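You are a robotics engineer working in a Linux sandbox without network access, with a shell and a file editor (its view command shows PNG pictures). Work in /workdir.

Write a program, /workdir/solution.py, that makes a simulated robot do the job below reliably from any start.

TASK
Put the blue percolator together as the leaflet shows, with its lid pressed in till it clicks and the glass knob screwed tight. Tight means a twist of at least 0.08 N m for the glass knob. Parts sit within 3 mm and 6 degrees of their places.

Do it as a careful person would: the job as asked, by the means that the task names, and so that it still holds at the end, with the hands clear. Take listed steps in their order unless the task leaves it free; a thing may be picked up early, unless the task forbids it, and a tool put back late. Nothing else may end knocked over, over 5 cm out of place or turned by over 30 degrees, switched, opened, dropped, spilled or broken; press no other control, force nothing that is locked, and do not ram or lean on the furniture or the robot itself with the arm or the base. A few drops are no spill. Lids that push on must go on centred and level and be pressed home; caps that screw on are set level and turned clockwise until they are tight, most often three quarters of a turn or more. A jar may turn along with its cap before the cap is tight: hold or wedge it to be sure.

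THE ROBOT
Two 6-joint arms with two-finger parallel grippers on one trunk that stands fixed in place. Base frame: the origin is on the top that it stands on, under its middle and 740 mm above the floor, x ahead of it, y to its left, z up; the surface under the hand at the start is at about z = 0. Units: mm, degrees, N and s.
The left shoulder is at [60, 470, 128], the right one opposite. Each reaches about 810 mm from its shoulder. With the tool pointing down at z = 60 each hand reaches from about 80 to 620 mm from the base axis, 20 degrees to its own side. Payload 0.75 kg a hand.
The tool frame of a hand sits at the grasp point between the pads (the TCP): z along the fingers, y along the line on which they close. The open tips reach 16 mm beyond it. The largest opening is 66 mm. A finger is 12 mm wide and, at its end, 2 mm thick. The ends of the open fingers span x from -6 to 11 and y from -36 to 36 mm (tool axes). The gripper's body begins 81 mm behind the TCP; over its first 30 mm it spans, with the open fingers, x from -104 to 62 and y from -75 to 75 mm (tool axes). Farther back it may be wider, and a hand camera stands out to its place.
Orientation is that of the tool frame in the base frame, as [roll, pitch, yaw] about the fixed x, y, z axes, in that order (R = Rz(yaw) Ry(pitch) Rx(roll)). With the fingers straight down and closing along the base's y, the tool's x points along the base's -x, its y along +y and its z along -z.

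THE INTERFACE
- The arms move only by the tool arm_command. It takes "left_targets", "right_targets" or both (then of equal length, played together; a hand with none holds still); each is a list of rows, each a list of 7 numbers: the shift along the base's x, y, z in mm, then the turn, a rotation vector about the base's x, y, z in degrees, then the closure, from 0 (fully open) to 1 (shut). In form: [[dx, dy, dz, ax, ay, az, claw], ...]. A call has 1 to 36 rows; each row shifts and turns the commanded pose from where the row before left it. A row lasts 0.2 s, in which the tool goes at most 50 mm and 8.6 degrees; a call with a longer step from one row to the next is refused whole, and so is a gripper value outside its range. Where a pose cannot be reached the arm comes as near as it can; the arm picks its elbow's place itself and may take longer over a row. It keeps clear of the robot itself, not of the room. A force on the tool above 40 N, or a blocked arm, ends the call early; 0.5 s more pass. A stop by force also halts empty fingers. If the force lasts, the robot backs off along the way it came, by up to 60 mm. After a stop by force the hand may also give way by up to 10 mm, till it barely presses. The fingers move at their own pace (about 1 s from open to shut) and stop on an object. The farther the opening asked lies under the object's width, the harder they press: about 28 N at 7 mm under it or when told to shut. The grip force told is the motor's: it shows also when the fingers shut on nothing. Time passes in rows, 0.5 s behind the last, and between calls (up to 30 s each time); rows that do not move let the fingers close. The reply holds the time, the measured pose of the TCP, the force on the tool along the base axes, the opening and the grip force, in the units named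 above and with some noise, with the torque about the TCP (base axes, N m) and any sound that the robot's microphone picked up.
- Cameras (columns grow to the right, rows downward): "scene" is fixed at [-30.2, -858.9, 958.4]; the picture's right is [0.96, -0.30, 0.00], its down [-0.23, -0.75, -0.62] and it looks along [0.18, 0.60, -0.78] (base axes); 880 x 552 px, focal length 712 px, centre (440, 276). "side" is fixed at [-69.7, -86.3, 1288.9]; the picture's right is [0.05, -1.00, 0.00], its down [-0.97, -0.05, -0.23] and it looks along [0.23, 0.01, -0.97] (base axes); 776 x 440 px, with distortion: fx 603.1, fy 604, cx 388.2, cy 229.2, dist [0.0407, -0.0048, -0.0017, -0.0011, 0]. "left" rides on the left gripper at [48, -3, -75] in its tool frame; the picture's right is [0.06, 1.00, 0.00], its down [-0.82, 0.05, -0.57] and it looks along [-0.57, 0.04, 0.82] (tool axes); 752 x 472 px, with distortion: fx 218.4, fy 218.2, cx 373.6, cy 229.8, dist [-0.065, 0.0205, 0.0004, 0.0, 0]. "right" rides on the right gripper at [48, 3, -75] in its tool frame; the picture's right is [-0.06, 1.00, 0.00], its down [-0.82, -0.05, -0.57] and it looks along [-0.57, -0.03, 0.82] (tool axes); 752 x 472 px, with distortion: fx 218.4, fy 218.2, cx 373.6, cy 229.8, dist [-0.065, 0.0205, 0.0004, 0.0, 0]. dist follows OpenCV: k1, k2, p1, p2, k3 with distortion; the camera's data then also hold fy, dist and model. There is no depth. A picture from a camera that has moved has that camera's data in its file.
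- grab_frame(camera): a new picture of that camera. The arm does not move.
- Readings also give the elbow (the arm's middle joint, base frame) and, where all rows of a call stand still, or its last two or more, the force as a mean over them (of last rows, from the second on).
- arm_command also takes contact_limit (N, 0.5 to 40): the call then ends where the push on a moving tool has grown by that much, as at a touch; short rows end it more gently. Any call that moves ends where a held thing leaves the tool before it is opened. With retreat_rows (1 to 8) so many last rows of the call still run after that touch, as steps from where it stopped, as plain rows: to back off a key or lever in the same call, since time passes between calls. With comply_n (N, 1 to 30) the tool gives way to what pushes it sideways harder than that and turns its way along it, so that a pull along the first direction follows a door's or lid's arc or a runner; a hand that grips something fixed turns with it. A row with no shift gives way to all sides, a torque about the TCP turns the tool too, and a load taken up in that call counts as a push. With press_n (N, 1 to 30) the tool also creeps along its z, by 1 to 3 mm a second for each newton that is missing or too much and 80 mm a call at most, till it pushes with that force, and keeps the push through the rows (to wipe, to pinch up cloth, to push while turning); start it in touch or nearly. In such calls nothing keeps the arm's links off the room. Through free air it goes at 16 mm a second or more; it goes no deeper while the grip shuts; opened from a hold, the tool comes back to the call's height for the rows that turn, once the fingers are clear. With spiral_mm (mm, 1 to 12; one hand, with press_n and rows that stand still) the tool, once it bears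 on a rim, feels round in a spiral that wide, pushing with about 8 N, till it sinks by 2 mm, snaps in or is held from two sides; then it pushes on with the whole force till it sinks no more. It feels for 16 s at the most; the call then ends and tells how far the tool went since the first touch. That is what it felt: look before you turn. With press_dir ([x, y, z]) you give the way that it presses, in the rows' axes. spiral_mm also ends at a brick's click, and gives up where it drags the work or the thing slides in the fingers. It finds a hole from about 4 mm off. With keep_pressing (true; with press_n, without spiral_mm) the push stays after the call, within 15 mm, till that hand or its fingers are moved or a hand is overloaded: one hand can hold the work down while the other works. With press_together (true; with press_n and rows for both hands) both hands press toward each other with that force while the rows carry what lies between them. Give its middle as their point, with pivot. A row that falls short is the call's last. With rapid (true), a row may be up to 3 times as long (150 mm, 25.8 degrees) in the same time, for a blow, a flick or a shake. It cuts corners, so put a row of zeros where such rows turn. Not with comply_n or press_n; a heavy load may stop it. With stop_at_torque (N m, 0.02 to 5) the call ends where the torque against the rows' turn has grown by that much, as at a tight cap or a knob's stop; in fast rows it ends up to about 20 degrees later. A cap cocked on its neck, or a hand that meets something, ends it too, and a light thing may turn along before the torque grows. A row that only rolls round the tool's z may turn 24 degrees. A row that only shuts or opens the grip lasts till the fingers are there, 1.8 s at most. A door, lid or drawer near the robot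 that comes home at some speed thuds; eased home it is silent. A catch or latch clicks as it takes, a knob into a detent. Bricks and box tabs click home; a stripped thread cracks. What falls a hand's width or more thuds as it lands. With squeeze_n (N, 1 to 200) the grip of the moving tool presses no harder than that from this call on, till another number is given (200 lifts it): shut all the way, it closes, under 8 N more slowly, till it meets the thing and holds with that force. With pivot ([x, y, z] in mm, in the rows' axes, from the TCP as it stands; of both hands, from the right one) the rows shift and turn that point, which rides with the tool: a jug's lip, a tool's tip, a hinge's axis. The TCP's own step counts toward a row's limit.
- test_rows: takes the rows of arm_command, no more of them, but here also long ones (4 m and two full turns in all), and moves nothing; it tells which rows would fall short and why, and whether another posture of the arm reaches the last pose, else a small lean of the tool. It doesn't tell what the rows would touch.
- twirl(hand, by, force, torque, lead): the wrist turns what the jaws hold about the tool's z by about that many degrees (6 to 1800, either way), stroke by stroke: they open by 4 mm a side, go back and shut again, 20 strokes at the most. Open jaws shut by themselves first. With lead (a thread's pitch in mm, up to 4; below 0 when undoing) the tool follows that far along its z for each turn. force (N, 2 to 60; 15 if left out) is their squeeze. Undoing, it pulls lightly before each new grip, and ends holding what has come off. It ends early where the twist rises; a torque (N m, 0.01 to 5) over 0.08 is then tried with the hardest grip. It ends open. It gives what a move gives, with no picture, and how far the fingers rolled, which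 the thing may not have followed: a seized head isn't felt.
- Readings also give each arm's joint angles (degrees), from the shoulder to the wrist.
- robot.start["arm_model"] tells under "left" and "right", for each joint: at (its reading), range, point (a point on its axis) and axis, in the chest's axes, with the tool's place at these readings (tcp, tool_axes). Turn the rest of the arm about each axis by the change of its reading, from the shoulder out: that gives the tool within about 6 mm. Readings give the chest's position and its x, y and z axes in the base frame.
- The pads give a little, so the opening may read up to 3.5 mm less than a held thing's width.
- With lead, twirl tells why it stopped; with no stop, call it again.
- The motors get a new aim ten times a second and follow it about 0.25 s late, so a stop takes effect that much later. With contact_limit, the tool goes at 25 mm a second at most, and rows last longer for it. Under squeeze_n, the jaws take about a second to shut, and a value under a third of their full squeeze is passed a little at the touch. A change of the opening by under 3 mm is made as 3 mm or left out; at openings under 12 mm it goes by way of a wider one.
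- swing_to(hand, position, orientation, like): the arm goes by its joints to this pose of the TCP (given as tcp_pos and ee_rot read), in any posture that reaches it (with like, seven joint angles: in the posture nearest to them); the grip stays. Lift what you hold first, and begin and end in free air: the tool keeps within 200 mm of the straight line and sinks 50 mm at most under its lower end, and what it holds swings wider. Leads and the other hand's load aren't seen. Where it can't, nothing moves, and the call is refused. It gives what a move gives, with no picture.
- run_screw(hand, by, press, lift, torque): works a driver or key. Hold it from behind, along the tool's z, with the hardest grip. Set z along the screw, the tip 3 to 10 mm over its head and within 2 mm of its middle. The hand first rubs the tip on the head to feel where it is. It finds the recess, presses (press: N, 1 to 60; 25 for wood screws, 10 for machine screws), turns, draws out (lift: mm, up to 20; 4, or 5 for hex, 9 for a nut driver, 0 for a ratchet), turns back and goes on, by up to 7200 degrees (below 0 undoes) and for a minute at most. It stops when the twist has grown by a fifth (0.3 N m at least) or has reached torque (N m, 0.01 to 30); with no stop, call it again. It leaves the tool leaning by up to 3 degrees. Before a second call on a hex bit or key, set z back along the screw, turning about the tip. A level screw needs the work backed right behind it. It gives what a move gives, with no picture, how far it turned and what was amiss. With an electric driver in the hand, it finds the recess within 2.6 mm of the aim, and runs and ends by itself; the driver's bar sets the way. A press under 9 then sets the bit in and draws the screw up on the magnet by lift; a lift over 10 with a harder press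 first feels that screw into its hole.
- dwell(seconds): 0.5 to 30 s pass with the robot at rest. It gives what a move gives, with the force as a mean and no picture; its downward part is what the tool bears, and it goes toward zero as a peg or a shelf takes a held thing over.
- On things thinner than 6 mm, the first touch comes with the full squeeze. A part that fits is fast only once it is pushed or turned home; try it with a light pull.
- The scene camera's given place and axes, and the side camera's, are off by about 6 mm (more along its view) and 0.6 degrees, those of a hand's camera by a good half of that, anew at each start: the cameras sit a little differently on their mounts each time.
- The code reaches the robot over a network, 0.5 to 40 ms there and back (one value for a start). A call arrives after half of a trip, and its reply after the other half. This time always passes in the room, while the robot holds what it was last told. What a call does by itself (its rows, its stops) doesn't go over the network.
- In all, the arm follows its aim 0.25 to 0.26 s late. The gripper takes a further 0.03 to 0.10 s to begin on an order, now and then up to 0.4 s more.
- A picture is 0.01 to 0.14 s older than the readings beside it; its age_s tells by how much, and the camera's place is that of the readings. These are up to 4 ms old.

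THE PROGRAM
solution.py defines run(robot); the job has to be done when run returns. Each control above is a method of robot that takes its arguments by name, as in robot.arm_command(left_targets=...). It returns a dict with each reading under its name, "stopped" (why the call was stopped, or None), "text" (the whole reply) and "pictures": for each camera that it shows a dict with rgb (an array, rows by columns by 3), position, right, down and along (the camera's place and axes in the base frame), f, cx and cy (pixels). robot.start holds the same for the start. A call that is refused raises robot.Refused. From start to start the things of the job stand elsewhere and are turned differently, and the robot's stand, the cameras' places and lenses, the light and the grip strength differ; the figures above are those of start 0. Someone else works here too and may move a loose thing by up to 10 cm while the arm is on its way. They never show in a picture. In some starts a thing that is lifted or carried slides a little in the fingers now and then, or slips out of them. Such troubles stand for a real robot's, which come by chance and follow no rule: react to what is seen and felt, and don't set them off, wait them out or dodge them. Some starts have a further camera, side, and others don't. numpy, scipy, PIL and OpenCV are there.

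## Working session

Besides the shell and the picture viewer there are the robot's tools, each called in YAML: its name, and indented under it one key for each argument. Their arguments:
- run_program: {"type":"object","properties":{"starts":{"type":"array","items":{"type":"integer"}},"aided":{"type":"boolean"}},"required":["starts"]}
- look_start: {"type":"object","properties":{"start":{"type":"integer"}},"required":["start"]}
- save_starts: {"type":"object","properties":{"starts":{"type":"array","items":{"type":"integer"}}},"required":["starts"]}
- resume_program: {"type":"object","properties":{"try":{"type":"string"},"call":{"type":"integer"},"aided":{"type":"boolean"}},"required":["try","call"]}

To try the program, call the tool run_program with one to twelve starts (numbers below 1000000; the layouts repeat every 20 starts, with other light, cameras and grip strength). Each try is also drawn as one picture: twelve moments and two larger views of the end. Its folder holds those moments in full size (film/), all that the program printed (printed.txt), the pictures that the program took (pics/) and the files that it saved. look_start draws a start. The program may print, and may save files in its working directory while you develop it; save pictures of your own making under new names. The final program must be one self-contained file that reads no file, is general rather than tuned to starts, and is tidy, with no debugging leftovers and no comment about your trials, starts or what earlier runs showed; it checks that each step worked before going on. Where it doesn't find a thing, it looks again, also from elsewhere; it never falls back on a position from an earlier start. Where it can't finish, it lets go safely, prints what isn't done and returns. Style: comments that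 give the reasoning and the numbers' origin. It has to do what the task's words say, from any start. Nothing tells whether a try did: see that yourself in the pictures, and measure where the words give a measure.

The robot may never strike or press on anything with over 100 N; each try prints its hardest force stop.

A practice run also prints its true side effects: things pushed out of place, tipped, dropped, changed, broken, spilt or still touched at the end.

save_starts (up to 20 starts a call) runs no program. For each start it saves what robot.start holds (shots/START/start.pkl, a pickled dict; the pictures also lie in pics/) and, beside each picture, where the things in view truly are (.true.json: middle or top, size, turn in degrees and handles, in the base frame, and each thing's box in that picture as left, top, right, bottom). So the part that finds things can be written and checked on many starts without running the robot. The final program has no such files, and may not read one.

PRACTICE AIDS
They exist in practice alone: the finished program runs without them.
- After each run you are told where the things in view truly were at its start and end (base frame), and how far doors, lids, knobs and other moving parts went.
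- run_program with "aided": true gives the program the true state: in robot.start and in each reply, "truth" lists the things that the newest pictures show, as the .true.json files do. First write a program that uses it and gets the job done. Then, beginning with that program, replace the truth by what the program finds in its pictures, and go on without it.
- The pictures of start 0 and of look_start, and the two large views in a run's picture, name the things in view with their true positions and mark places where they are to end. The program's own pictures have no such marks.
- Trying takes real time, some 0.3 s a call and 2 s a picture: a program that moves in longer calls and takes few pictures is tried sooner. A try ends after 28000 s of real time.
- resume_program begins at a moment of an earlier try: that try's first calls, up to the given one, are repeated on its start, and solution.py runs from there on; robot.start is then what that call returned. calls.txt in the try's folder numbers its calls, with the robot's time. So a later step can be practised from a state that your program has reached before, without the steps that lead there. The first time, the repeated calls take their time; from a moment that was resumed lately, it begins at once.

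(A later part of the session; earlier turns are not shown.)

```bash
cd /workdir && cat src/f_job.py
```

```text
# ---------------------------------------------------------------- the job

def high_views(**stops):
    """Poses 320 mm up, from their bearing and distance from the shoulder and their heading off the bearing."""
    return [(side, from_polar(side, np.r_[bearing, distance, 320, off, 0, 0, 0]))
            for side in stops for bearing, distance, off in stops[side]]


# The first views show nearly all that the arms reach twice; the others look from elsewhere.
FIRST_VIEWS = high_views(
    left=[(-30, 230, -40), (-30, 370, 40), (-75, 420, -40), (-60, 230, -40), (-90, 230, 40)],
    right=[(-45, 230, -40), (-15, 230, -40), (30, 230, 0), (30, 230, 40), (45, 370, 40), (90, 230, 40)])
MORE_VIEWS = high_views(
    left=[(-15, 370, -40), (-45, 400, 0), (-75, 230, -40), (-105, 330, 0)],
    right=[(-60, 300, -40), (15, 230, -40), (15, 360, 0), (45, 230, 40), (90, 380, 0)])

GRASPED = np.array([1.2, 0.5, 1.2, 1.5, 2.0, 0.1])  # the doubt about a part that was just grasped, tool frame
LOCATED = np.array([2.0, 2.0, 1.0, 1.5, 1.5, 1.5])  # the doubt about a part that was just let go or inspected
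SEATED = np.array([0.8, 0.8, 1.0, 0.7, 0.7, 0.1])  # the play of a part in its seat

PITCH, THREAD = 4.0, 360  # the knob's travel in a turn, and how far it turns until it is snug
# N on the knob. The firmer push keeps the pot from turning along; beyond it, the knob slides in the fingers.
PRESS, FIRM = 6.0, 13.0
TIGHT = 0.13  # N m over the free-running torque: the 0.08 asked for, and three times the doubt in that difference


class Job:
    def __init__(self, robot):
        self.world = World()
        self.arms = {side: Arm(robot, side, self.world) for side in SHOULDER}
        self.placed = {}  # the parts that are in or on the pot, with their heights
        self.done = []  # those of them that need nothing more
        self.turns = []  # the angle and the torque of each step by which the knob was turned
        self.failed = []  # the ways in which taking hold of the next part has failed
        self.doubts = []  # what a check left open
        self.lost_at = {}  # where parts were before they went missing
        self.upset = set()  # the parts that have been handled since they were last seen standing

    # ------------------------------------------------------------ going about and looking

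    def held(self, arm):
        return next((name for name, side in self.world.holder.items() if side == arm.side), None)

    def body(self, arm):
        """Points on a hand, and points on what it holds, tool frame."""
        name = self.held(arm)
        return hand_points(arm.gap), part_points(name, self.world.where(name)) if name else np.zeros((0, 3))

    def make_way(self, arm):
        for other in self.arms.values():
            if other is not arm:
                self.park(other)

    def travel(self, arm, goal):
        """Takes a hand to a pose near things. A long move may end 25 mm low, so it is aimed that much higher."""
        self.make_way(arm)
        self.go(arm, shifted(goal, z=25))
        arm.move([goal])

    def way_to(self, arm, goal):
        return route(arm.side, arm.tool, goal, Room(self.world), *self.body(arm))

    def go(self, arm, goal):
        tools = self.way_to(arm, goal)[1]
        if tools is None:
            raise Setback("no clear way for the %s hand" % arm.side)
        arm.follow(tools)

    def park(self, arm):
        if norm(gap_between(arm.tool, PARK[arm.side])) > 45:
            self.go(arm, PARK[arm.side])

    def look(self, arm, fingers=False):
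        """Takes a picture and learns from it; the shot's `seen` names the parts that it confirmed."""
        world, shot, held = self.world, arm.shoot(), self.held(arm)
        if fingers and not held:  # they show where the camera sits on the hand
            found = world.match(shot, "tool")
            if found.share > 0.6:
                world.accept(found)
        world.mask_fingers(shot)
        tint(world, shot)
        shot.seen = {held} if held and confirm_held(world, shot, held) else set()
        far = {name: norm(world.seen_from(shot, name)[:3, 3]) for name in world.anchor if not world.holder[name]}
        shot.seen |= {name for name in sorted(far, key=far.get) if far[name] < 550 and confirm(world, shot, name)}
        return shot

    def sight(self, arm, name, fingers=False):
        """Looks at a part, makes sure that it still is where it was, and returns the shot."""
        world, shot = self.world, self.look(arm, fingers)
        lot = world.together(name)
        if shot.seen & set(lot):
            return shot
        world.doubt(lot, [6, 6, 0, 0, 0, 0])
        world.doubt([arm.side], ARM_ERRORS / 5)
        if [part for part in lot if confirm(world, shot, part)]:
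            return shot
        self.lose(name, SHAPES[name].middle(world.where(name)))
        if name not in self.upset:
            self.failed.clear()
            self.recognise([shot], [name])
        raise Setback("the %s isn't where it was" % name)

    def lose(self, name, place):
        self.lost_at[name] = place
        for part in self.world.together(name):
            self.world.forget(part)

    def recognise(self, shots, names):
        """Enters those of these parts that the shots show."""
        world = self.world
        for name in names:
            if name not in world.anchor and identify(world, shots, name) and name == "pot":
                world.handles = range(0, 360, 20)
                for inner in self.placed:
                    if inner in ("lid", "knob") or "lid" not in self.placed:
                        self.seat(inner)
        if "pot" in world.anchor and len(world.handles) > 2 and len(shots) > 3:
            handle = find_handle(world, shots)
            world.handles = [handle, handle + 180]

    def view_from(self, side, tool):
        """A list with the shot from this pose; it is empty if what the hand holds is in the way of going there."""
        arm = self.arms[side]
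        if Room(self.world).around([tool], np.vstack(self.body(arm)))[0] < 25:
            return []
        self.make_way(arm)
        self.go(arm, tool)
        return [self.look(arm, fingers=True)]

    def survey(self, views):
        """Looks over the whole top, and enters all that stands on it."""
        world = self.world
        shots = [shot for view in views for shot in self.view_from(*view)]
        loose = [name for name in DISCS if name not in self.placed and not world.holder.get(name)]
        for name in set(loose[1:]) - set().union(*(shot.seen for shot in shots)):
            if views is FIRST_VIEWS:
                world.forget(name)
        self.recognise(shots, [name for name in loose if name in ("pot", "lid")])
        if world.leaflet is None:
            world.leaflet = find_leaflet(world, shots)
        self.recognise(shots, loose)

    def views_of(self, place):
        """The high views, sorted by how well they show this place; a free hand's are better."""
        def unfitness(view):
            side, tool = view
            return norm(carried(tool, [-90, 0, 0])[:2] - place[:2]) + 120 * bool(self.held(self.arms[side]))
        return sorted(FIRST_VIEWS + MORE_VIEWS, key=unfitness)

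    def seek(self, name, place):
        """Looks for a part that someone has moved from this place."""
        shots = []
        for view in self.views_of(place)[:5]:
            if name not in self.world.anchor:
                shots += self.view_from(*view)
                self.recognise(shots[-2:], [name])

    def inspect(self, name, place, high):
        """Takes a close look at a place on the top or on the pot: how well the part fits there, and its pose.

        Where there is no room for three close shots, the nearest of the high ones make up the number.
        """
        world, arm, shots = self.world, self.arms[min(SHOULDER, key=lambda s: norm(place - SHOULDER[s]))], []
        arm.grip(OPEN)
        for tool in close_views(Room(world), arm.side, name, place):
            if self.way_to(arm, shifted(tool, z=25))[1]:
                self.travel(arm, tool)
                shots.append(self.sight(arm, "pot") if place[2] and not shots else self.look(arm))
        seen_at = {shot: carried(world.seen_from(shot), place + 14 * UP) for shot in high}
        shots += sorted((s for s in high if s.is_free(s.pixels(seen_at[s]))[0]), key=lambda s: norm(seen_at[s]))
        return locate(world, shots[:3], name, place)

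    def hunt(self, name, place):
        """Looks for a part that may have fallen at this place, however it lies now and wherever it has rolled.

        The wider the search has been, the poorer a fit will do; the looks before the grasp check it.
        """
        world, tried, fits = self.world, [], [(0.0, None)]
        world.forget(name)
        for stage, views in enumerate((self.views_of(place)[:3], FIRST_VIEWS, MORE_VIEWS)):
            shots = [shot for view in sorted(views, key=lambda view: view[0]) for shot in self.view_from(*view)]
            for spot in sorted(suspects(world, shots, name), key=lambda spot: norm((spot - place)[:2])):
                if fits[0][0] < SURE and len(tried) < 3 + 5 * stage and all(norm(spot - t) > 20 for t in tried):
                    tried.append(spot)
                    fits = sorted(fits + [self.inspect(name, spot, shots)], key=lambda fit: -fit[0])
            score, T = fits[0]
            if score > LIKELY - 0.03 * stage:
                if not stands(world, T):
                    return world.put(name, T, LOCATED)
                self.upset.discard(name)
                return world.put(name, pose(T[:3, 3] * [1, 1, 0]), STANDING * [3, 3, 1, 1, 1, 1])

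    def find(self, name):
        """Makes sure that a part's place is known."""
        if name in self.lost_at:
            (self.hunt if name in self.upset else self.seek)(name, self.lost_at[name])
            del self.lost_at[name]
        for views in (FIRST_VIEWS, MORE_VIEWS, FIRST_VIEWS):
            if name not in self.world.anchor:
                self.survey(views)
        if name not in self.world.anchor:
            raise Failed("can't find the " + name)

    # ------------------------------------------------------------ taking and leaving a part

    def grasp(self, arm, name, hold, width):
        """From just over a part, closes the fingers on it so that it has this pose in the tool frame."""
        world = self.world

        def at(up):
            return shifted(world.where(name) @ inverse(hold), z=up)
        over = SHAPES[name].span(world.where(name))[1] - carried(at(0), TIP)[2]
        self.upset.add(name)
        arm.approach(at(over + 5), TIP, 0.8)
        if not arm.lower(at(4), TIP, 6, 0.9) or not arm.lower(at(0.3), TIP, 2, 0.7):
            if -arm.miss(at(0), TIP)[2] > 2.5:
                raise Setback("the fingers met something above the %s" % name)
            arm.ease()
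        self.look(arm)
        if norm(arm.miss(at(0), TIP)[:2]) > 4:
            raise Setback("the %s isn't between the fingers" % name)
        arm.close()
        if abs(arm.gap - width) > min(3.5, width / 2):
            raise Setback("the fingers closed to %.0f mm, which isn't the %s" % (arm.gap, name))
        taken = inverse(arm.tool) @ world.where(name)
        taken[1, 3] -= carried(taken @ inverse(hold), TIP)[1]  # the fingers draw it to their middle
        world.put(name, taken, GRASPED, holder=arm.side)

    def pick(self, name, leg):
        """Takes a part as the leg says, after two looks at it, and lifts it unless it is inside the pot."""
        world, arm = self.world, self.arms[leg.side]
        hold = inverse(leg.tool) @ world.where(name)
        over = SHAPES[name].span(world.where(name))[1] - carried(leg.tool, TIP)[2]
        arm.grip(leg.grip.opening)
        self.travel(arm, shifted(leg.tool, z=over + HOVER))
        self.sight(arm, name, fingers=True)
        arm.move([shifted(world.where(name) @ inverse(hold), z=over + up) for up in (HOVER - 15, NEAR)])
        self.sight(arm, name)
        self.grasp(arm, name, hold, leg.grip.width)
        if not self.inside(arm, name):
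            arm.rise(35)
        self.check_hold(arm, name)
        self.look(arm)

    def check_hold(self, arm, name):
        if arm.emptied:
            raise Setback("the %s has left the fingers" % name)

    def let_go(self, arm, name):
        """Opens the fingers and draws them up until they are over the part; a tilted hand first backs away."""
        T = arm.tool @ self.world.where(name)
        arm.ease()
        self.world.put(name, T, LOCATED)
        arm.grip(arm.opening)
        if lean_of(arm.tool) < 150:
            arm.move([arm.tool @ pose(-60 * UP)])
        arm.rise(SHAPES[name].span(T)[1] - carried(arm.tool, TIP)[2] + NEAR + 5)

    def put_down(self, arm, name, spot):
        """Stands the held part on the top, at this spot or else at the nearest free one."""
        world = self.world
        spot, heading, lean = plan_setting(world, arm, name, spot)

        def at(up):
            return tool_for(leaning(name, world.where(name), lean), spot + up * UP, heading)
        self.travel(arm, at(30))
        self.look(arm)
        self.check_hold(arm, name)
        foot = leaning(name, world.where(name), lean)[:3, 3]
        arm.approach(at(12), foot, 2.0)
        arm.lower(at(-12), foot, 2.0, 2.0, force=3.5)
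        righted = lean > 0 or lean_of(arm.tool) < 150
        self.let_go(arm, name)
        if righted:  # only a close look tells how it has come to rest
            self.lose(name, spot)
        else:
            world.put(name, pose(world.where(name)[:3, 3] * [1, 1, 0]), STANDING * [3, 3, 1, 1, 1, 1])
            self.sight(arm, name)
            self.upset.discard(name)

    # ------------------------------------------------------------ putting a part in

    def seat(self, name, doubt=SEATED):
        """Enters a placed part as sitting on the axis of what holds it."""
        base = "lid" if name == "knob" else "pot"
        self.world.put(name, pose([*self.world.where(base)[:2, 3], self.placed[name]]), doubt, on=base)

    def height(self, arm, name):
        """How high the held part's foot is."""
        return (arm.tool @ self.world.where(name))[2, 3]

    def inside(self, arm, name):
        """Whether the held part's foot is down in the pot."""
        return over_pot(self.world, arm.tool @ self.world.where(name)) and self.height(arm, name) < 122

    def draw_out(self, arm, name, why):
        """Lifts the held part back over its mouth, for another try."""
        base, height = MOUTH[name]
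        arm.rise(max(0.0, carried(self.world.where(base), height * UP)[2] - self.height(arm, name)) + 20)
        self.world.doubt(self.world.together("pot"), [2, 2, 0, 0, 0, 0])
        raise Setback("the %s %s" % (name, why))

    def bring(self, arm, name, above, heading):
        """Carries the held part up beside the pot, and from there to a little aside from the pose above its mouth.

        The part hides what is right under it; ahead of the mouth or beside it, the camera looks past it.
        """
        ways = []
        for off in range(-135, 181, 45):
            aside = shifted(above, *GRIPS[name].aside * way(heading + np.clip(off, -50, 50)))
            entry = shifted(above, *(SHAPES["pot"].radius + SHAPES[name].radius + 15) * way(heading + off))
            if in_reach(arm.side, aside) and in_reach(arm.side, entry):
                ways.append((self.way_to(arm, entry)[0] + OVER_THINGS * norm(aside - entry), entry, aside))
        aside = shifted(above, *GRIPS[name].aside * way(heading))
        ways.append((self.way_to(arm, aside)[0], aside, aside))
        _, entry, aside = min(ways, key=lambda w: w[0])
        self.travel(arm, entry)
        arm.move([aside])

    def fit(self, arm, name, heading):
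        """Brings the held part over its mouth, lines it up by two looks, and lowers it until it bears."""
        world, grip, (base, height) = self.world, GRIPS[name], MOUTH[name]

        def over(up):
            return tool_for(world.where(name), carried(world.where(base), height * UP) + up * UP, heading)

        def seated(up):
            return tool_for(world.where(name), np.r_[world.where("pot")[:2, 3], grip.seat + up], heading)
        if not self.inside(arm, name):
            self.bring(arm, name, over(26), heading)
            self.check_hold(arm, name)
            self.sight(arm, "pot")
            arm.move([over(26), over(20)])
            arm.approach(over(10), world.where(name)[:3, 3], 1.5)
            self.look(arm)
            self.check_hold(arm, name)
            arm.approach(over(4), world.where(name)[:3, 3], 1.0 if name == "stem" else 0.5)
        foot, heading = world.where(name)[:3, 3], heading_of(arm.tool[:3, 1]) - 90
        sunk = True
        if name == "stem":  # it has 18 mm of room in the mouth, but a narrow well to find in the floor
            sunk = arm.lower(seated(24), foot, 15, 1.5)
            if sunk:
                self.look(arm)
                foot = world.where(name)[:3, 3]
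                arm.approach(seated(12), foot, 0.6)
        elif name in ("basket", "plate"):
            sunk = arm.lower(over(-7), foot, 2, 0.35) and arm.lower(seated(5), foot, 6, 0.8)
        if sunk:
            arm.lower(seated(-7), foot, 2, 0.5)
        if 2.5 < self.height(arm, name) - grip.seat < 9 and name != "knob":
            arm.jiggle()
            arm.lower(seated(-7), foot, 2, 1.0)
        above = self.height(arm, name) - grip.seat
        if above > (7 if name == "stem" else 3.5):  # pictures tell the thin stem's height poorly
            self.draw_out(arm, name, "stuck %.0f mm above its seat" % above)
        if name == "lid":
            self.press_home(arm, seated(-20), foot)
        self.placed[name] = grip.seat
        if name != "knob":
            self.leave(arm, name)

    def leave(self, arm, name):
        """Lets go of a seated part, and looks whether it is within 3 mm and 6 degrees, less a margin."""
        world, tool = self.world, arm.tool
        self.let_go(arm, name)
        if name == "lid":  # pressing shifts the light pot a little
            world.doubt(world.together("pot"), [2, 2, 0, 0, 0, 0])
            for hidden in ("stem", "basket", "plate"):
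                world.forget(hidden)
        self.seat(name, 2.5 * SEATED)
        self.look(arm)
        off = inverse(world.where("pot")) @ world.where(name)
        if norm(off[:2, 3]) > 2.5 or lean_of(off) > 4.5:
            if name != "lid":
                self.grasp(arm, name, inverse(tool) @ world.anchor[name], arm.width)
                del self.placed[name]
                self.draw_out(arm, name, "sat askew")
            self.doubts.append("the %s doesn't look right in its seat" % name)
        self.done.append(name)

    def press_home(self, arm, goal, foot):
        """Pushes the lid until it clicks; a push fit takes up to 25 N."""
        for _ in range(3):
            arm.lower(goal, foot, 1.5, 0.7, force=31, until=lambda: arm.clicked)
            if arm.clicked:
                return
            arm.ease()
        self.doubts.append("the lid's click wasn't heard")

    def regrip(self):
        """Takes hold of the knob in its socket, with the wrist turned far back, and presses on it."""
        world = self.world
        means = itertools.product(self.arms.values(), [hold_for("knob", tilt, TURNING_TIP) for tilt in (0, 10)])
        arm, hold = min(means, key=lambda m: stance_at_pot(world, m[0].side, "knob", m[1])[0])
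        heading = stance_at_pot(world, arm.side, "knob", hold)[1]
        if heading is None:
            raise Failed("no arm can turn the knob")
        if len(self.failed) > 1 and arm.width < 5:  # the fingers keep closing on nothing
            del self.placed["knob"]
            world.on["knob"], self.turns, self.failed = None, [], []
            raise Setback("the knob isn't in its socket")
        tool = tool_for(hold, world.where("knob")[:3, 3], heading)
        taken = inverse(tool) @ world.where("knob")
        arm.grip(GRIPS["knob"].opening)
        self.travel(arm, shifted(tool, z=overlap("knob", hold) + NEAR + 5))
        self.sight(arm, "pot")
        self.failed.append(arm.side)
        self.grasp(arm, "knob", taken, GRIPS["knob"].width)
        self.failed.clear()
        arm.lower(shifted(arm.tool, z=-10), TIP, 2, 1.0, force=PRESS)

    def screw(self):
        """One stroke on the knob, which sits on its thread: from a fresh grip as far round as the wrist goes."""
        world = self.world
        if sum(step for step, _ in self.turns) > 2 * THREAD:
            raise Failed("the knob doesn't get tight")
        if not world.holder["knob"]:
            self.regrip()
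        arm, hold = self.arms[world.holder["knob"]], world.where("knob")
        room, place = Room(world, but=SHAPES), (arm.tool @ hold)[:3, 3]
        heading = last = heading_of(arm.tool[:3, 1]) - 90
        # The carrying grip leaves room for a quarter turn, which starts the thread.
        end = heading - (360 if self.turns else 90)
        while last > end + 1 and clearance_at(room, arm.side, "knob", hold, place, last - 10, KNOB_STOPS) > 8:
            last -= 10
        tight = self.twist(arm, heading, last)
        self.placed["knob"] = self.height(arm, "knob")
        self.let_go(arm, "knob")
        world.doubt(world.together("pot"), [3, 3, 0, 0, 0, 0])  # the light pot follows the hand a little
        self.seat("knob", SEATED / 2)
        if tight:
            self.done.append("knob")

    def twist(self, arm, heading, last):
        """One stroke about the knob's own axis, pressing on it; True once the knob is tight.

        The steps in which the thread runs free show how much of the torque is the wrist's friction.
        """
        world, hold, first = self.world, self.world.where("knob"), heading
        foot, place = hold[:3, 3], (arm.tool @ hold)[:3, 3]
        lowest = carried(world.where("lid"), SHAPES["lid"].height * UP)[2] + 2  # for the fingertips
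        while heading > last + 1:
            steps, torques = np.reshape(self.turns, (-1, 2)).T
            free = np.median(torques[:20]) if len(torques) > 3 else 0.05
            snug = steps.sum() > THREAD - 40 or (len(torques) > 1 and torques[-2:].mean() > free + 0.06)
            if snug and first - heading > 35:
                break  # a long stroke strains the pot sideways, and it then turns along more easily
            step = min(8.0 if snug else 15.0, heading - last)
            place[2] = self.height(arm, "knob")
            fix = arm.sideways(place - carried(arm.tool, foot), 2.0 if snug else 0.9)
            sink = (arm.drag + (FIRM if snug else PRESS) - arm.force) / STIFFNESS / 2 + PITCH * step / 360
            fix[2] = -np.clip(sink, -0.8, 1.5 * (carried(arm.tool, TIP)[2] > lowest))
            parts = np.linspace(0, 1, int(step / 4) + 2)
            arc = [world.reading_for(arm.side, tool_for(hold, place, heading - k * step)) for k in parts]
            arm.send([nudged(arm.aim, gap_between(arc[0], T) + k * np.r_[fix, 0, 0, 0])
                      for k, T in zip(parts[1:], arc[1:])])
            heading -= step
            readings = [arm.torque]  # one reading is noisy by 0.03 N m
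            while len(readings) < 4 and -0.02 < np.mean(readings) - free - TIGHT < 0.06:
                arm.send([arm.aim])
                readings.append(arm.torque)
            self.turns.append((step, np.mean(readings)))
            # A torque that stays a little lower through four steps is as sure; the pot then turns along.
            lasting = len(torques) > 4 and np.mean([*torques[-3:], np.mean(readings)]) > free + TIGHT - 0.02
            if lasting or np.mean(readings) > free + TIGHT:
                if steps.sum() < THREAD - 90:
                    self.doubts.append("the knob got tight early, so it may be cocked")
                return True
        return False

    # ------------------------------------------------------------ the whole

    def recover(self):
        """After a setback: gives up what has left the fingers or may have been knocked, and draws the hands up."""
        world = self.world
        for name in self.upset - set(self.placed):
            if name in world.anchor and not world.holder[name]:
                self.lose(name, SHAPES[name].middle(world.where(name)))
        for arm in self.arms.values():
            name = self.held(arm)
            if name in self.placed:
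                self.let_go(arm, name)
                self.seat(name)
            elif name and arm.emptied:
                self.lose(name, arm.tool[:3, 3])
                if name == "knob" and "lid" in world.anchor and norm((arm.tool - world.where("lid"))[:2, 3]) < 15:
                    self.placed[name] = GRIPS[name].seat  # it may be in its socket; the next grasp tells
                    self.seat(name)
            if not self.held(arm) and arm.claw == 1:
                arm.grip(arm.gap + 10)
            if arm.tool[2, 3] < 200:
                arm.rise(min(70.0, 210 - arm.tool[2, 3]))

    def advance(self, name):
        """Takes a part one leg further: to a spot on the top, into its seat, or one stroke down its thread."""
        world, spot = self.world, None
        self.find("pot")
        if name in self.placed:
            return self.screw() if name == "knob" else self.done.append(name)
        self.find(name)
        if not world.holder[name]:
            leg = plan(world, name, self.failed) if stands(world, world.where(name)) else None
            leg = leg or plan_rescue(world, name, world.where(name), self.failed)
            if not leg:
                raise Failed("no arm can take the %s where it is" % name)
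            spot = leg.spot
            self.failed.append(leg.key)
            self.pick(name, leg)
            self.failed.clear()
        arm = self.arms[world.holder[name]]
        heading = stance_at_pot(world, arm.side, name, world.where(name))[1]
        if spot is None and heading is not None:
            self.fit(arm, name, heading)
        else:
            self.put_down(arm, name, spot)

    def add(self, name):
        """Gets one part into its place, starting afresh from what is known after each setback."""
        shaken, setbacks = False, 0
        for arm in self.arms.values():
            arm.clicked = False
        for _ in range(24):  # an untroubled part takes up to five legs
            try:
                if shaken:
                    self.recover()
                    if setbacks % 5 == 0 and not any(self.world.holder.values()):
                        self.world.unlearn()  # a false match may have misled the filter
                shaken = False
                self.advance(name)
            except Setback as what:
                print("Setback: %s." % what)
                shaken, setbacks = True, setbacks + 1
            if name in self.done:
                return
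            if sum(arm.knocks for arm in self.arms.values()) > 3:
                raise Failed("the hands keep running into something")
        raise Failed("too many setbacks with the " + name)

    def finish(self, arm):
        """Puts down what the hand still holds, and takes it out of the way."""
        for _ in range(3):
            try:
                if name := self.held(arm):
                    self.recover()
                    if self.held(arm):
                        self.put_down(arm, name, None)
                return self.park(arm)
            except (Setback, Failed, arm.robot.Refused) as what:
                print("Setback: %s." % what)


def run(robot):
    job = Job(robot)
    try:
        for name in GRIPS:
            job.add(name)
    except (Failed, robot.Refused) as why:
        print("Stopped: %s." % why)
    for arm in job.arms.values():
        job.finish(arm)
    left = ["the %s isn't in place" % name for name in GRIPS if name not in job.done] + job.doubts
    print("Not done: %s." % "; ".join(left) if left else "The percolator is put together.")
```

```bash
cd /workdir && cat dev/tq.py | head -60; python3 dev/tq.py 034_start237 | head -70; cat src/c_arm.py
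```

```text
# torque about the tool's own z through the twist calls
exec(open('/workdir/dev/off.py').read()); import re
for run in sorted(sum([glob.glob('/workdir/runs/'+a+'*') for a in sys.argv[1:]],[])):
    L=open(run+'/log.txt').read().split('\n'); C={c[0]:c for c in pickle.load(open(run+'/calls.pkl','rb'))[0]}
    I=[i for i,l in enumerate(L) if ' twist ' in l]; print(run[-12:],[re.search(r'\{pot [^}]* y(-?\d+)',L[i+4]).group(1) for i in I])
    for i in I[1:]:
        n=int(L[i][:4]); k=len(L[i+1].split())-1; R=[]
        for m in range(n-k+1,n+1):
            _,_,kw,r=C[m]; s='left' if 'left_targets' in kw else 'right'; T=read_pose(r,s); t=np.array(r[s+'_wrist_torque']); F=np.array(r[s+'_ft_force'])
            R.append((-np.array(kw[s+'_targets'])[:,5].sum(),100*t[2],-100*t@T[:3,2],(F@T[:3,:3])[1],F[2]))
        for name,row in zip(('step','Tz','T6','Fy','Fz'),np.array(R).T):
            if name in os.environ.get('ROWS','step Tz T6 Fy'): print('%5s'%name,''.join('%3.0f'%v for v in row))
034_start237 ['-100', '-104', '-104', '-115']
 step  15 15 15 15 15 15 15 15 15 15 15 15 15 15 15 15
   Tz   0  7  6  6  4  7  2  6  3  4  9  8  9  9  2 -2
   T6   4  8  7 10  3  6  8  5  6  7  9  7  8  8  6  2
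   Fy  -2  5  7  5  9  5  2  5 -0 -3 -6 -8-11 -6  9 12
 step   8  8  8  8  8 -0
   Tz   1  0  2  5 17 12
   T6   8  4  5  7 14  9
   Fy  -5 -1  3 -0  9  9
 step   8  8  8 -0  8 -0 -0  8
   Tz  14 16 19 15 23 16  9 35
   T6  16 16 22 18 27 21 14 31
   Fy  -2  2  1  1 -5 -6 -5 10
# ---------------------------------------------------------------- moving an arm

OPEN = 66.0
STIFFNESS = 1.7  # N for each millimetre that the aim lies below what the tool bears on


class Arm:
    """Moves one tool to true poses, making up for the arm's errors and for its joints' friction.

    The rows move the `aim`; when the tool comes from above, it trails the aim by `lead`.
    `drag` is the upward force that friction alone shows while the tool sinks.
    """

    def __init__(self, robot, side, world):
        self.robot, self.side, self.world = robot, side, world
        self.mounts = [inverse(read_pose(robot.start, side)) @ camera_pose(robot.start["pictures"][side])]
        self.clicked, self.knocks = False, 0
        self.take(robot.start)
        self.aim, self.lead, self.drag = self.read, np.zeros(6), 0.0
        self.claw, self.opening, self.width = max(0.0, 1 - self.gap / OPEN), OPEN, 0.0

    def take(self, reply):
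        self.read, self.gap = read_pose(reply, self.side), reply[self.side + "_finger_gap"]
        self.force, self.torque = reply[self.side + "_ft_force"][2], reply[self.side + "_wrist_torque"][2]
        self.clicked |= any(word in str(reply.get("heard")) for word in ("snap", "click"))

    @property
    def tool(self):
        """The tool's true pose, as far as it is known."""
        return self.world.true_tool(self.side, self.read)

    def send(self, aims):
        """Takes the aim through these poses, in rows just inside their limits."""
        rows, aims = [], [reachable(self.side, aim, 2.5) for aim in aims]
        for last, this in zip([self.aim] + aims, aims):
            step = gap_between(last, this)
            count = int(max(norm(step[:3]) / 45, norm(step[3:]) / 8.4)) + 1
            rows += [[*map(float, step / count), float(self.claw)]] * count
        for first in range(0, len(rows), 36):
            reply = self.robot.arm_command(**{self.side + "_targets": rows[first:first + 36]})
            self.take(reply)
            if reply["stopped"] or "out of reach" in reply["text"]:
                self.aim = self.read  # the robot then counts on from where it got to
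                self.knocks += "force" in str(reply["stopped"])
                raise Setback("the %s arm stopped: %s" % (self.side, reply["stopped"] or "out of reach"))
        self.aim = aims[-1]

    def grip(self, gap):
        self.claw = 1 - min(gap, OPEN) / OPEN
        self.send([self.aim] * 3)

    def close(self):
        """Shuts the fingers on a part with the full squeeze, and notes their gap before and after."""
        self.opening = self.gap
        self.grip(0)
        self.width = self.gap

    @property
    def emptied(self):
        return self.gap < max(self.width - 5, self.width / 2)

    def follow(self, tools):
        """A long move through these true poses, the last of which lies below the one before."""
        self.send([nudged(self.world.reading_for(self.side, T), self.lead) for T in tools])
        self.lead += 0.5 * (gap_between(self.read, self.aim) - self.lead)

    def move(self, tools):
        """A short move, counted from where the aim is: friction may leave it short, but never too long."""
        self.send([nudged(self.aim, gap_between(self.read, self.world.reading_for(self.side, T))) for T in tools])

    def rise(self, height):
        """Straight up; a second push makes up for what turning the friction round took."""
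        goal = shifted(self.tool, z=height)
        for _ in range(3):
            left = goal[2, 3] - self.tool[2, 3]
            if left > 4:
                self.move([shifted(goal, z=-z) for z in np.linspace(left, 0, int(left / 15) + 2)[1:]])

    def miss(self, goal, point):
        """From where this point of the tool is to where it should be."""
        return carried(goal, point) - carried(self.tool, point)

    def push_aim(self, shift, twist, point):
        """Shifts the aim, and turns it about this point of the tool."""
        lever = self.aim[:3, :3] @ point
        self.send([nudged(self.aim, np.r_[shift + lever - turn(twist) @ lever, twist])])

    def sideways(self, miss, within):
        """The correction of a level miss. Outward and across, different joints stick, so each is
        left alone once it is near enough, and else gets at least 0.5 mm, to get through the backlash."""
        out = way(joints_for(self.side, self.read)[0])
        parts = [(axis, miss @ axis) for axis in (out, np.cross(UP, out))]
        return sum((axis * np.sign(m) * np.clip(0.8 * abs(m), 0.5, 6) for axis, m in parts if abs(m) > within),
                   np.zeros(3))

    def approach(self, goal, point, within):
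        """Sinks through free air to the goal, which shows the drag, and there corrects until this
        point of the tool is near its place and the tool's lean is right."""
        self.drag, tries = 3.0, 0
        # The joints stick and then jump by up to a millimetre, so trying for long gains nothing.
        while tries < 10:
            miss, twist = self.miss(goal, point), gap_between(self.tool, goal)[3:]
            shift = self.sideways(miss, within) + UP * max(0.8 * miss[2], -4) * (not -1.5 < miss[2] < 2.5)
            twist *= 0.8 * (abs(twist) > [0.9, 0.9, 3])
            if not shift.any() and not twist.any():
                return
            self.push_aim(shift, twist, point)
            self.drag = max(self.drag, self.force)
            tries += 0.3 if norm(miss) > 4 else 1
        if norm(self.miss(goal, point)[:2]) > within + 2 or abs(self.miss(goal, point)[2]) > 5:
            raise Setback("the %s hand doesn't get to its place" % self.side)

    def lower(self, goal, point, step, within, force=4.5, until=lambda: False):
        """Sinks toward the goal in steps, staying over it. False if something bore this force first."""
        waited, travel = 0, 40 - self.miss(goal, point)[2]
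        while (left := -self.miss(goal, point)[2]) > 0.7 and not until():
            miss = self.miss(goal, point)
            waited = waited + 1 if norm(miss[:2]) > 2 * within + 0.2 and waited < 4 else 0
            sink = 0.0 if waited else min(step, max(0.8 * left, 1.0))
            self.push_aim(self.sideways(miss, within) - UP * sink, np.zeros(3), point)
            travel -= sink
            # Readings over 40 N would stop the arm.
            if self.force > min(self.drag + force, 36) or travel < 0:
                return False
            if left + self.miss(goal, point)[2] > 0.8 * step:  # it sank freely: the drag follows the posture
                self.drag += np.clip(self.force - self.drag, -0.2, 0.5)
        return True

    def jiggle(self):
        """Circles by a little more than the joints' backlash, so that a part caught on an edge slips off it."""
        self.send([shifted(self.aim, *2.5 * way(a)) for a in range(0, 361, 60)] + [self.aim])

    def ease(self):
        """Takes back the push, so that the hand doesn't drop when the fingers open."""
        self.send([shifted(self.aim, z=max(0.0, self.force - self.drag) / STIFFNESS)])

    def shoot(self):
        """A picture of the hand's camera, taken at rest."""
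        self.send([self.aim])
        picture = self.robot.grab_frame(camera=self.side)["pictures"][self.side]
        # Where the readings put the camera on the tool is noisy by 0.1 mm; the mean is not.
        self.mounts.append(inverse(self.read) @ camera_pose(picture))
        mean = np.mean(self.mounts, axis=0)
        return Shot(picture, self.side, pose(mean[:3, 3], nearest_rotation(mean[:3, :3])), self.gap)
```

```bash
cd /workdir && cat dev/tight.py | head -50; python3 dev/tight.py 033; python3 dev/tight.py 034; cat exp/e15.py; cat dev/hooks.py
```

```text
# knob turn relative to the lid, and last torques
import sys,glob,re,numpy as np
for run in sorted(sum([glob.glob('/workdir/runs/'+a+'*') for a in sys.argv[1:]],[])):
    L=open(run+'/log.txt').read().split('\n'); I=[i for i,l in enumerate(L) if ' twist ' in l]
    if not I: print(run[-12:],'none'); continue
    y=lambda l,n:float(re.search(r'\{%s [^}]* y(-?\d+)'%n,l).group(1))
    k0=[y(l,'knob') for l in L[:I[0]] if '{knob' in l][-1]
    rel=[k0-y(L[I[0]+4],'lid')]+[y(L[i+4],'knob')-y(L[i+4],'lid') for i in I]
    d=[(a-b+20)%360-20 for a,b in zip(rel,rel[1:])]
    tq=sum([[int(v) for v in L[i+1].split()[1:]] for i in I],[]); F=sum([[int(v) for v in L[i+2].split()[1:]] for i in I],[])
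    print(run[-12:],d,sum(d),'pot',round((y(L[I[-1]+4],'pot')-y(L[I[0]+4],'pot')+180)%360-180),'free',np.median(tq[:18]),'last',tq[-9:],'F',F[-3:])
033_start206 [92.0, 236.0, 40.0, 39.0, 4.0] 411.0 pot -4 free 3.0 last [8, 17, 15, 17, 12, 19, 17, 16, 14] F [11, 10, 10]
033_start214 [89.0, 238.0, 32.0] 359.0 pot -4 free 6.0 last [8, 8, 4, 10, 14, 20, 16, 14, 44] F [16, 15, 17]
033_start216 [90.0, 237.0, 33.0] 360.0 pot -4 free 4.0 last [6, 6, 2, 10, 15, 17, 16, 11, 39] F [15, 14, 14]
033_start220 [90.0, 231.0, 40.0] 361.0 pot -3 free 3.0 last [6, 4, 10, 8, 15, 19, 13, 16, 35] F [10, 10, 11]
033_start222 [89.0, 239.0, 32.0] 360.0 pot -4 free 4.5 last [10, 2, 2, 1, 1, 10, 14, 15, 30] F [7, 9, 11]
033_start224 [90.0, 237.0, 34.0] 361.0 pot -4 free 3.0 last [3, 3, 11, 10, 16, 12, 15, 15, 40] F [14, 14, 13]
033_start225 [90.0, 237.0, 36.0] 363.0 pot -1 free 3.5 last [4, 9, 6, 6, 4, 6, 11, 15, 34] F [13, 20, 13]
033_start226 [90.0, 235.0, 34.0] 359.0 pot -4 free 4.0 last [5, 5, 4, 3, 2, 5, 11, 13, 32] F [12, 17, 10]
033_start227 [92.0, 239.0, 40.0, 25.0] 396.0 pot -2 free 3.0 last [5, 3, -1, 1, 3, 8, 9, 14, 24] F [11, 14, 14]
033_start228 [90.0, 239.0, 32.0] 361.0 pot -5 free 5.0 last [14, 20, 21, 18, 13, 21, 14, 14, 41] F [16, 15, 13]
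/033_start64 [90.0, 238.0, 33.0] 361.0 pot -4 free 3.0 last [7, 6, 11, 9, 18, 15, 16, 13, 25] F [14, 14, 14]
/033_start82 [90.0, 228.0, 40.0, 2.0] 360.0 pot -7 free 3.5 last [15, 15, 17, 11, 16, 14, 15, 14, 25] F [8, 8, 10]
034_start229 [91.0, 238.0, 33.0] 362.0 pot -5 free 3.0 last [5, 6, 1, -1, 6, 13, 14, 13, 25] F [10, 10, 11]
034_start230 [88.0, 237.0, 34.0, 1.0] 360.0 pot -12 free 5.0 last [2, 5, 10, 16, 19, 15, 18, 19, 29] F [8, 7, 5]
034_start231 [91.0, 238.0, 32.0] 361.0 pot -5 free 4.0 last [13, 17, 16, 12, 18, 18, 15, 13, 40] F [13, 12, 14]
034_start232 [89.0, 238.0, 33.0] 360.0 pot -3 free 4.0 last [7, 7, 6, 9, 14, 18, 14, 12, 50] F [14, 13, 15]
034_start233 [91.0, 241.0, 29.0] 361.0 pot -1 free 1.0 last [2, 3, 6, 8, 13, 13, 11, 14, 26] F [17, 16, 17]
034_start234 [89.0, 239.0, 33.0] 361.0 pot -4 free 4.0 last [8, 0, 7, 11, 19, 19, 15, 13, 38] F [13, 12, 12]
034_start235 [89.0, 178.0, 55.0, 37.0, 1.0] 360.0 pot -5 free 3.0 last [7, 17, 11, 11, 18, 17, 17, 11, 28] F [16, 16, 15]
034_start236 [90.0, 236.0, 31.0] 357.0 pot -3 free 4.0 last [7, 5, 1, 6, 12, 17, 19, 18, 15] F [15, 15, 15]
034_start237 [88.0, 238.0, 40.0, 20.0] 386.0 pot -15 free 6.0 last [12, 14, 16, 19, 15, 23, 16, 9, 35] F [13, 12, 6]
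034_start238 [89.0, 237.0, 34.0] 360.0 pot -3 free 5.0 last [1, 7, 8, 7, 5, 7, 11, 11, 31] F [17, 14, 15]
034_start239 [88.0, 239.0, 40.0, 40.0, 36.0, 2.0] 445.0 pot -7 free 4.0 last [3, 1, 13, 14, 15, 21, 18, 22, 17] F [4, 4, 4]
034_start243 [89.0, 239.0, 23.0] 351.0 pot -1 free 3.5 last [2, 7, 7, 4, 10, 16, 18, 16, 17] F [14, 13, 14]

# torque against angle at the thread's end, with stop_at_torque
def which(robot):
    import glob
    S=robot.r.start
    for d in sorted(glob.glob('/workdir/runs/0[23]*/calls.pkl'))[::-1]:
        C,_,ST=pickle.load(open(d,'rb'))
        for n,name,st in ST:
            if name=='screw':
                r=[c for c in C if c[0]==n][0][3]
                if 'right_tcp_pos' in r and all(norm(np.array(r[s+'_tcp_pos'])-S[s+'_tcp_pos'])<.8 for s in SHOULDER): return d.split('/')[-2],n
def state(arm,tag):
    r=SPY.grab_frame(camera=arm.side); T=SPY.truth
    _print(tag,'rel %.1f pot %.1f tilt %s xy %s tq %.2f F %.1f gap %.1f'%((T['knob']['yaw']-T['lid']['yaw'])%360,T['lid']['yaw'],T['lid']['tilt'],T['lid']['centre'][:2],arm.torque,arm.force-arm.drag,arm.gap))
def stroke(job,arm,angle,torque,rate=2):
    world=job.world; hold=world.where('knob'); place=(arm.tool@hold)[:3,3]; heading=heading_of(arm.tool[:3,1])-90
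    parts=np.linspace(0,1,int(angle/rate)+1)
    arc=[world.reading_for(arm.side,tool_for(hold,place,heading-k*angle)) for k in parts]
    aims=[nudged(arm.aim,gap_between(arc[0],T)) for T in arc]
    rows=[[*map(float,gap_between(a,b)),1.0] for a,b in zip(aims,aims[1:])]
    r=SPY.arm_command(**{arm.side+'_targets':rows},**({'stop_at_torque':torque} if torque else {})); arm.take(r); arm.aim=arm.read if r['stopped'] else aims[-1]
    _print('stroke',angle,torque,'turned %.1f'%((heading-heading_of(arm.tool[:3,1])+90+180)%360-180),r['stopped'])
    return r
def _run(robot):
    run,n=which(robot); job=Job(robot); dev_restore(job,run,n); job.regrip()
    arm=job.arms[job.world.holder['knob']]; h=heading_of(arm.tool[:3,1])-90
    job.twist(arm,h,h-225); state(arm,'free')
    arm.lower(shifted(arm.tool,z=-10),TIP,1,2.0,force=11); state(arm,'pressed')
    for tq in (.06,.06,.1,.1,.15,.2):
        stroke(job,arm,60,tq); state(arm,'after')
        for i in range(2): arm.send([arm.aim]*3); _print('   rest %.2f F %.1f'%(arm.torque,arm.force-arm.drag))

# ======== development hooks (not part of the final program)
import pickle, time, os, copy, traceback
np.set_printoptions(precision=1,suppress=True,linewidth=200)
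NAMES={'percolator pot':'pot','pump stem':'stem','percolator basket':'basket','spreader plate':'plate','percolator lid':'lid','glass knob':'knob','leaflet':'leaflet'}
LOG=[]
def log(*a): LOG.append('%4d '%SPY.n+' '.join(str(x) for x in a))
class Spy:
    def __init__(s,robot):
        global SPY; SPY=s
        s.r=robot; s.start=robot.start; s.Refused=robot.Refused; s.n=0; s.truth={}; s.calls=[]; s.shots=[]; s.states=[]; s.note(robot.start); s.t=0
        if not {'left','right'}<=set(robot.start.get('pictures',{})) or 'left_tcp_pos' not in robot.start:
            s.start=dict(robot.dwell(seconds=.5)); s.start['pictures']={}; s.n=3
            for c in ('left','right'): r=robot.grab_frame(camera=c); s.note(r); s.start['pictures'].update(r['pictures'])
    def note(s,r):
        s.fresh=set()
        for t in r.get('truth') or []:
            if t['name'] in NAMES: s.truth[NAMES[t['name']]]=t; s.fresh.add(NAMES[t['name']])
    def __getattr__(s,name):
        f=getattr(s.r,name)
        def g(**kw):
            r=f(**kw); s.n+=1; s.note(r); s.t=r.get('t',s.t)
            s.calls.append((s.n,name,kw,{k:v for k,v in r.items() if k!='pictures'}))
            if name!='grab_frame':
                extra=[l for l in r['text'].split('\n') if not l.startswith(('t:','left_','right_','chest','left joints allow','right joints allow','stops so far'))]
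                if r.get('stopped') or extra: log('   !!',r.get('stopped'),' | '.join(extra)[:300])
            return r
        return g
def dev_draw(shot,ms,tag,n):
    im=((shot.rgb/255)**.75*255).astype(np.uint8); z=2
    out=cv2.resize(im[:430,126:626],None,fx=z,fy=z,interpolation=cv2.INTER_CUBIC)
    for name,m,ok in ms:
        if m.count:
            for q in m.project(m.shift)[0]: cv2.circle(out,tuple(np.round(((q-[126,0]+.5)*z-.5)*16).astype(int)),14,(255,0,0) if ok else (255,255,0),-1,cv2.LINE_AA,4)
    out=out[::-1,::-1].copy()
    t='%d %s '%(n,tag)+' '.join('%s %.2f'%(a,m.share) for a,m,ok in ms if m.count)
    cv2.putText(out,t,(4,24),0,.8,(0,0,0),4); cv2.putText(out,t,(4,24),0,.8,(255,255,0),2)
    os.makedirs('dbg',exist_ok=True); cv2.imwrite('dbg/%04d.jpg'%n,out[...,::-1],[1,85])
def tr(n):
    t=SPY.truth.get(n); return '' if not t else '{%s %s t%s y%.0f z%s}'%(n,t['centre'][:2],t['tilt'],t['yaw'],t['foot_top_z'][0])
MS=[]; STACK=[]; WORLD=[None]
_match,_accept=World.match,World.accept
def match_(self,shot,name,last=None):
    m=_match(self,shot,name,last)
    if self is WORLD[0]: MS.append([name,m,False])
    return m
def accept_(self,m):
    _accept(self,m)
    for e in MS:
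        if e[1] is m: e[2]=True
World.match,World.accept=match_,accept_
_look=Job.look
def look_(self,arm,fingers=False):
    W=WORLD[0]=self.world; MS.clear(); before=copy.deepcopy((W.x,W.P,W.anchor,W.holder,W.leaflet,W.handles,W.on))
    s=_look(self,arm,fingers); h=self.held(arm); tag=STACK[-1] if STACK else ''
    log('  look',' '.join('%s%s %.2f/%d/s%.0f'%('' if ok else '~',n,m.share,m.count,m.surprise) for n,m,ok in MS if m.count and (n!='tool' or not ok)),
        ('| hand %s lean %s gap %.1f %s'%(W.where(h)[:3,3],np.degrees(W.where(h)[:2,2]),arm.gap,tr(h))) if h else '')
    dev_draw(s,list(MS),tag,SPY.n); SPY.shots.append((SPY.n,tag,arm.side,s.mount,s.gap,before,copy.deepcopy(SPY.truth)))
    return s
Job.look=look_
def traced(cls,name,after=None,save=False):
    f=getattr(cls,name)
    def g(self,*a,**k):
        if cls is Job and name!='find': log(name,*[x.side if isinstance(x,Arm) else (x.side,polar(x.side,x.tool).round(),type(x.grip).__name__,x.spot) if isinstance(x,Leg) else x for x in a if not(isinstance(x,np.ndarray) and x.ndim>1) and not isinstance(x,list)]); STACK.append(name)
        if save: SPY.states.append((SPY.n,name,dev_state(self)))
        n=SPY.n
        try: r=f(self,*a,**k)
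        finally:
            if cls is Job and name!='find': STACK.pop()
        if after and SPY.n>n: after(self,r,SPY.n-n,*a)
        return r
    setattr(cls,name,g)
def dev_state(job):
    W=job.world
    return copy.deepcopy(dict(world=W.__dict__,job={k:v for k,v in job.__dict__.items() if k not in('world','arms')},arms={s:{k:v for k,v in a.__dict__.items() if k not in('robot','world')} for s,a in job.arms.items()}))
def dev_restore(job,run,n):
    st=[s for s in pickle.load(open('/workdir/runs/%s/calls.pkl'%run,'rb'))[2] if s[0]==n][0][2]
    job.world.__dict__.update(st['world']); job.__dict__.update(st['job'])
    for s,a in job.arms.items(): a.__dict__.update(st['arms'][s])
def found(job,r,k,name):
    W=job.world; log('found',' '.join('%s %s'%(n,(W.where(n)[:2,3]-SPY.truth[n]['centre'][:2]) if n in SPY.truth else W.where(n)[:2,3]) for n in W.anchor if not W.holder[n]),'handle',list(W.handles)[:1],'leaflet',None if W.leaflet is None else W.leaflet[:2,3],tr('pot'))
traced(Job,'find',found)
for n_ in ('pick','fit','put_down','screw','recover','press_home','add','seek','hunt'): traced(Job,n_,save=True)
traced(Job,'leave',lambda j,r,k,arm,n:log('  seat',j.world.where(n)[:3,3]-j.world.where('pot')[:3,3],'lean %.1f'%lean_of(j.world.where(n)),tr(n),tr('pot')))
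traced(Job,'inspect',lambda j,r,k,n,p,*x:log('  located %.2f'%r[0],*(() if r[1] is None else (SHAPES[n].middle(r[1]),'lean %.0f az %.0f'%(lean_of(r[1]),heading_of(r[1][:3,2])))),tr(n)))
traced(Arm,'approach',lambda a,r,k,goal,pt,w:log('  approach',k,'calls',a.miss(goal,pt),'drag %.1f'%a.drag))
traced(Arm,'lower',lambda a,r,k,goal,pt,*x:log('  lower',r,k,'calls',a.miss(goal,pt),'F %.1f drag %.1f'%(a.force,a.drag)))
_twist=Job.twist
def twist_(self,arm,*a):
    k=len(SPY.calls); r=_twist(self,arm,*a); C=[c[3] for c in SPY.calls[k:] if c[1]=='arm_command']
    log('  twist',r,'\n        tq',' '.join('%d'%round(100*c[arm.side+'_wrist_torque'][2]) for c in C),'\n        Fz',' '.join('%.0f'%c[arm.side+'_ft_force'][2] for c in C),'\n        z ',' '.join('%.1f'%c[arm.side+'_tcp_pos'][2] for c in C),'gap',arm.gap)
    if SPY.truth: SPY.grab_frame(camera=arm.side); log('   ',tr('knob'),tr('lid'),tr('pot'))
    return r
Job.twist=twist_
_ps=plan_setting
def plan_setting(world,arm,name,wanted):
    r=_ps(world,arm,name,wanted); log('  setting',r,polar(arm.side,tool_for(leaning(name,world.where(name),r[2]),r[0],r[1])).round()); return r
_print=print
def print(*a): log('PRINT',*a); _print(SPY.n,*[str(x).replace('; the commanded pose is now the measured one','').replace(' (the readings are from after the stop)','') for x in a])
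_run=run
def run(robot):
    spy=Spy(robot); t0=time.time()
    try: _run(spy)
    except Exception: log(traceback.format_exc()); _print(traceback.format_exc()[-600:])
    finally:
        _print('calls',spy.n,'t',spy.t,'real %.0f'%(time.time()-t0))
        open('log.txt','w').write('\n'.join(LOG)+'\n'); pickle.dump((spy.calls,spy.shots,spy.states),open('calls.pkl','wb'))
```

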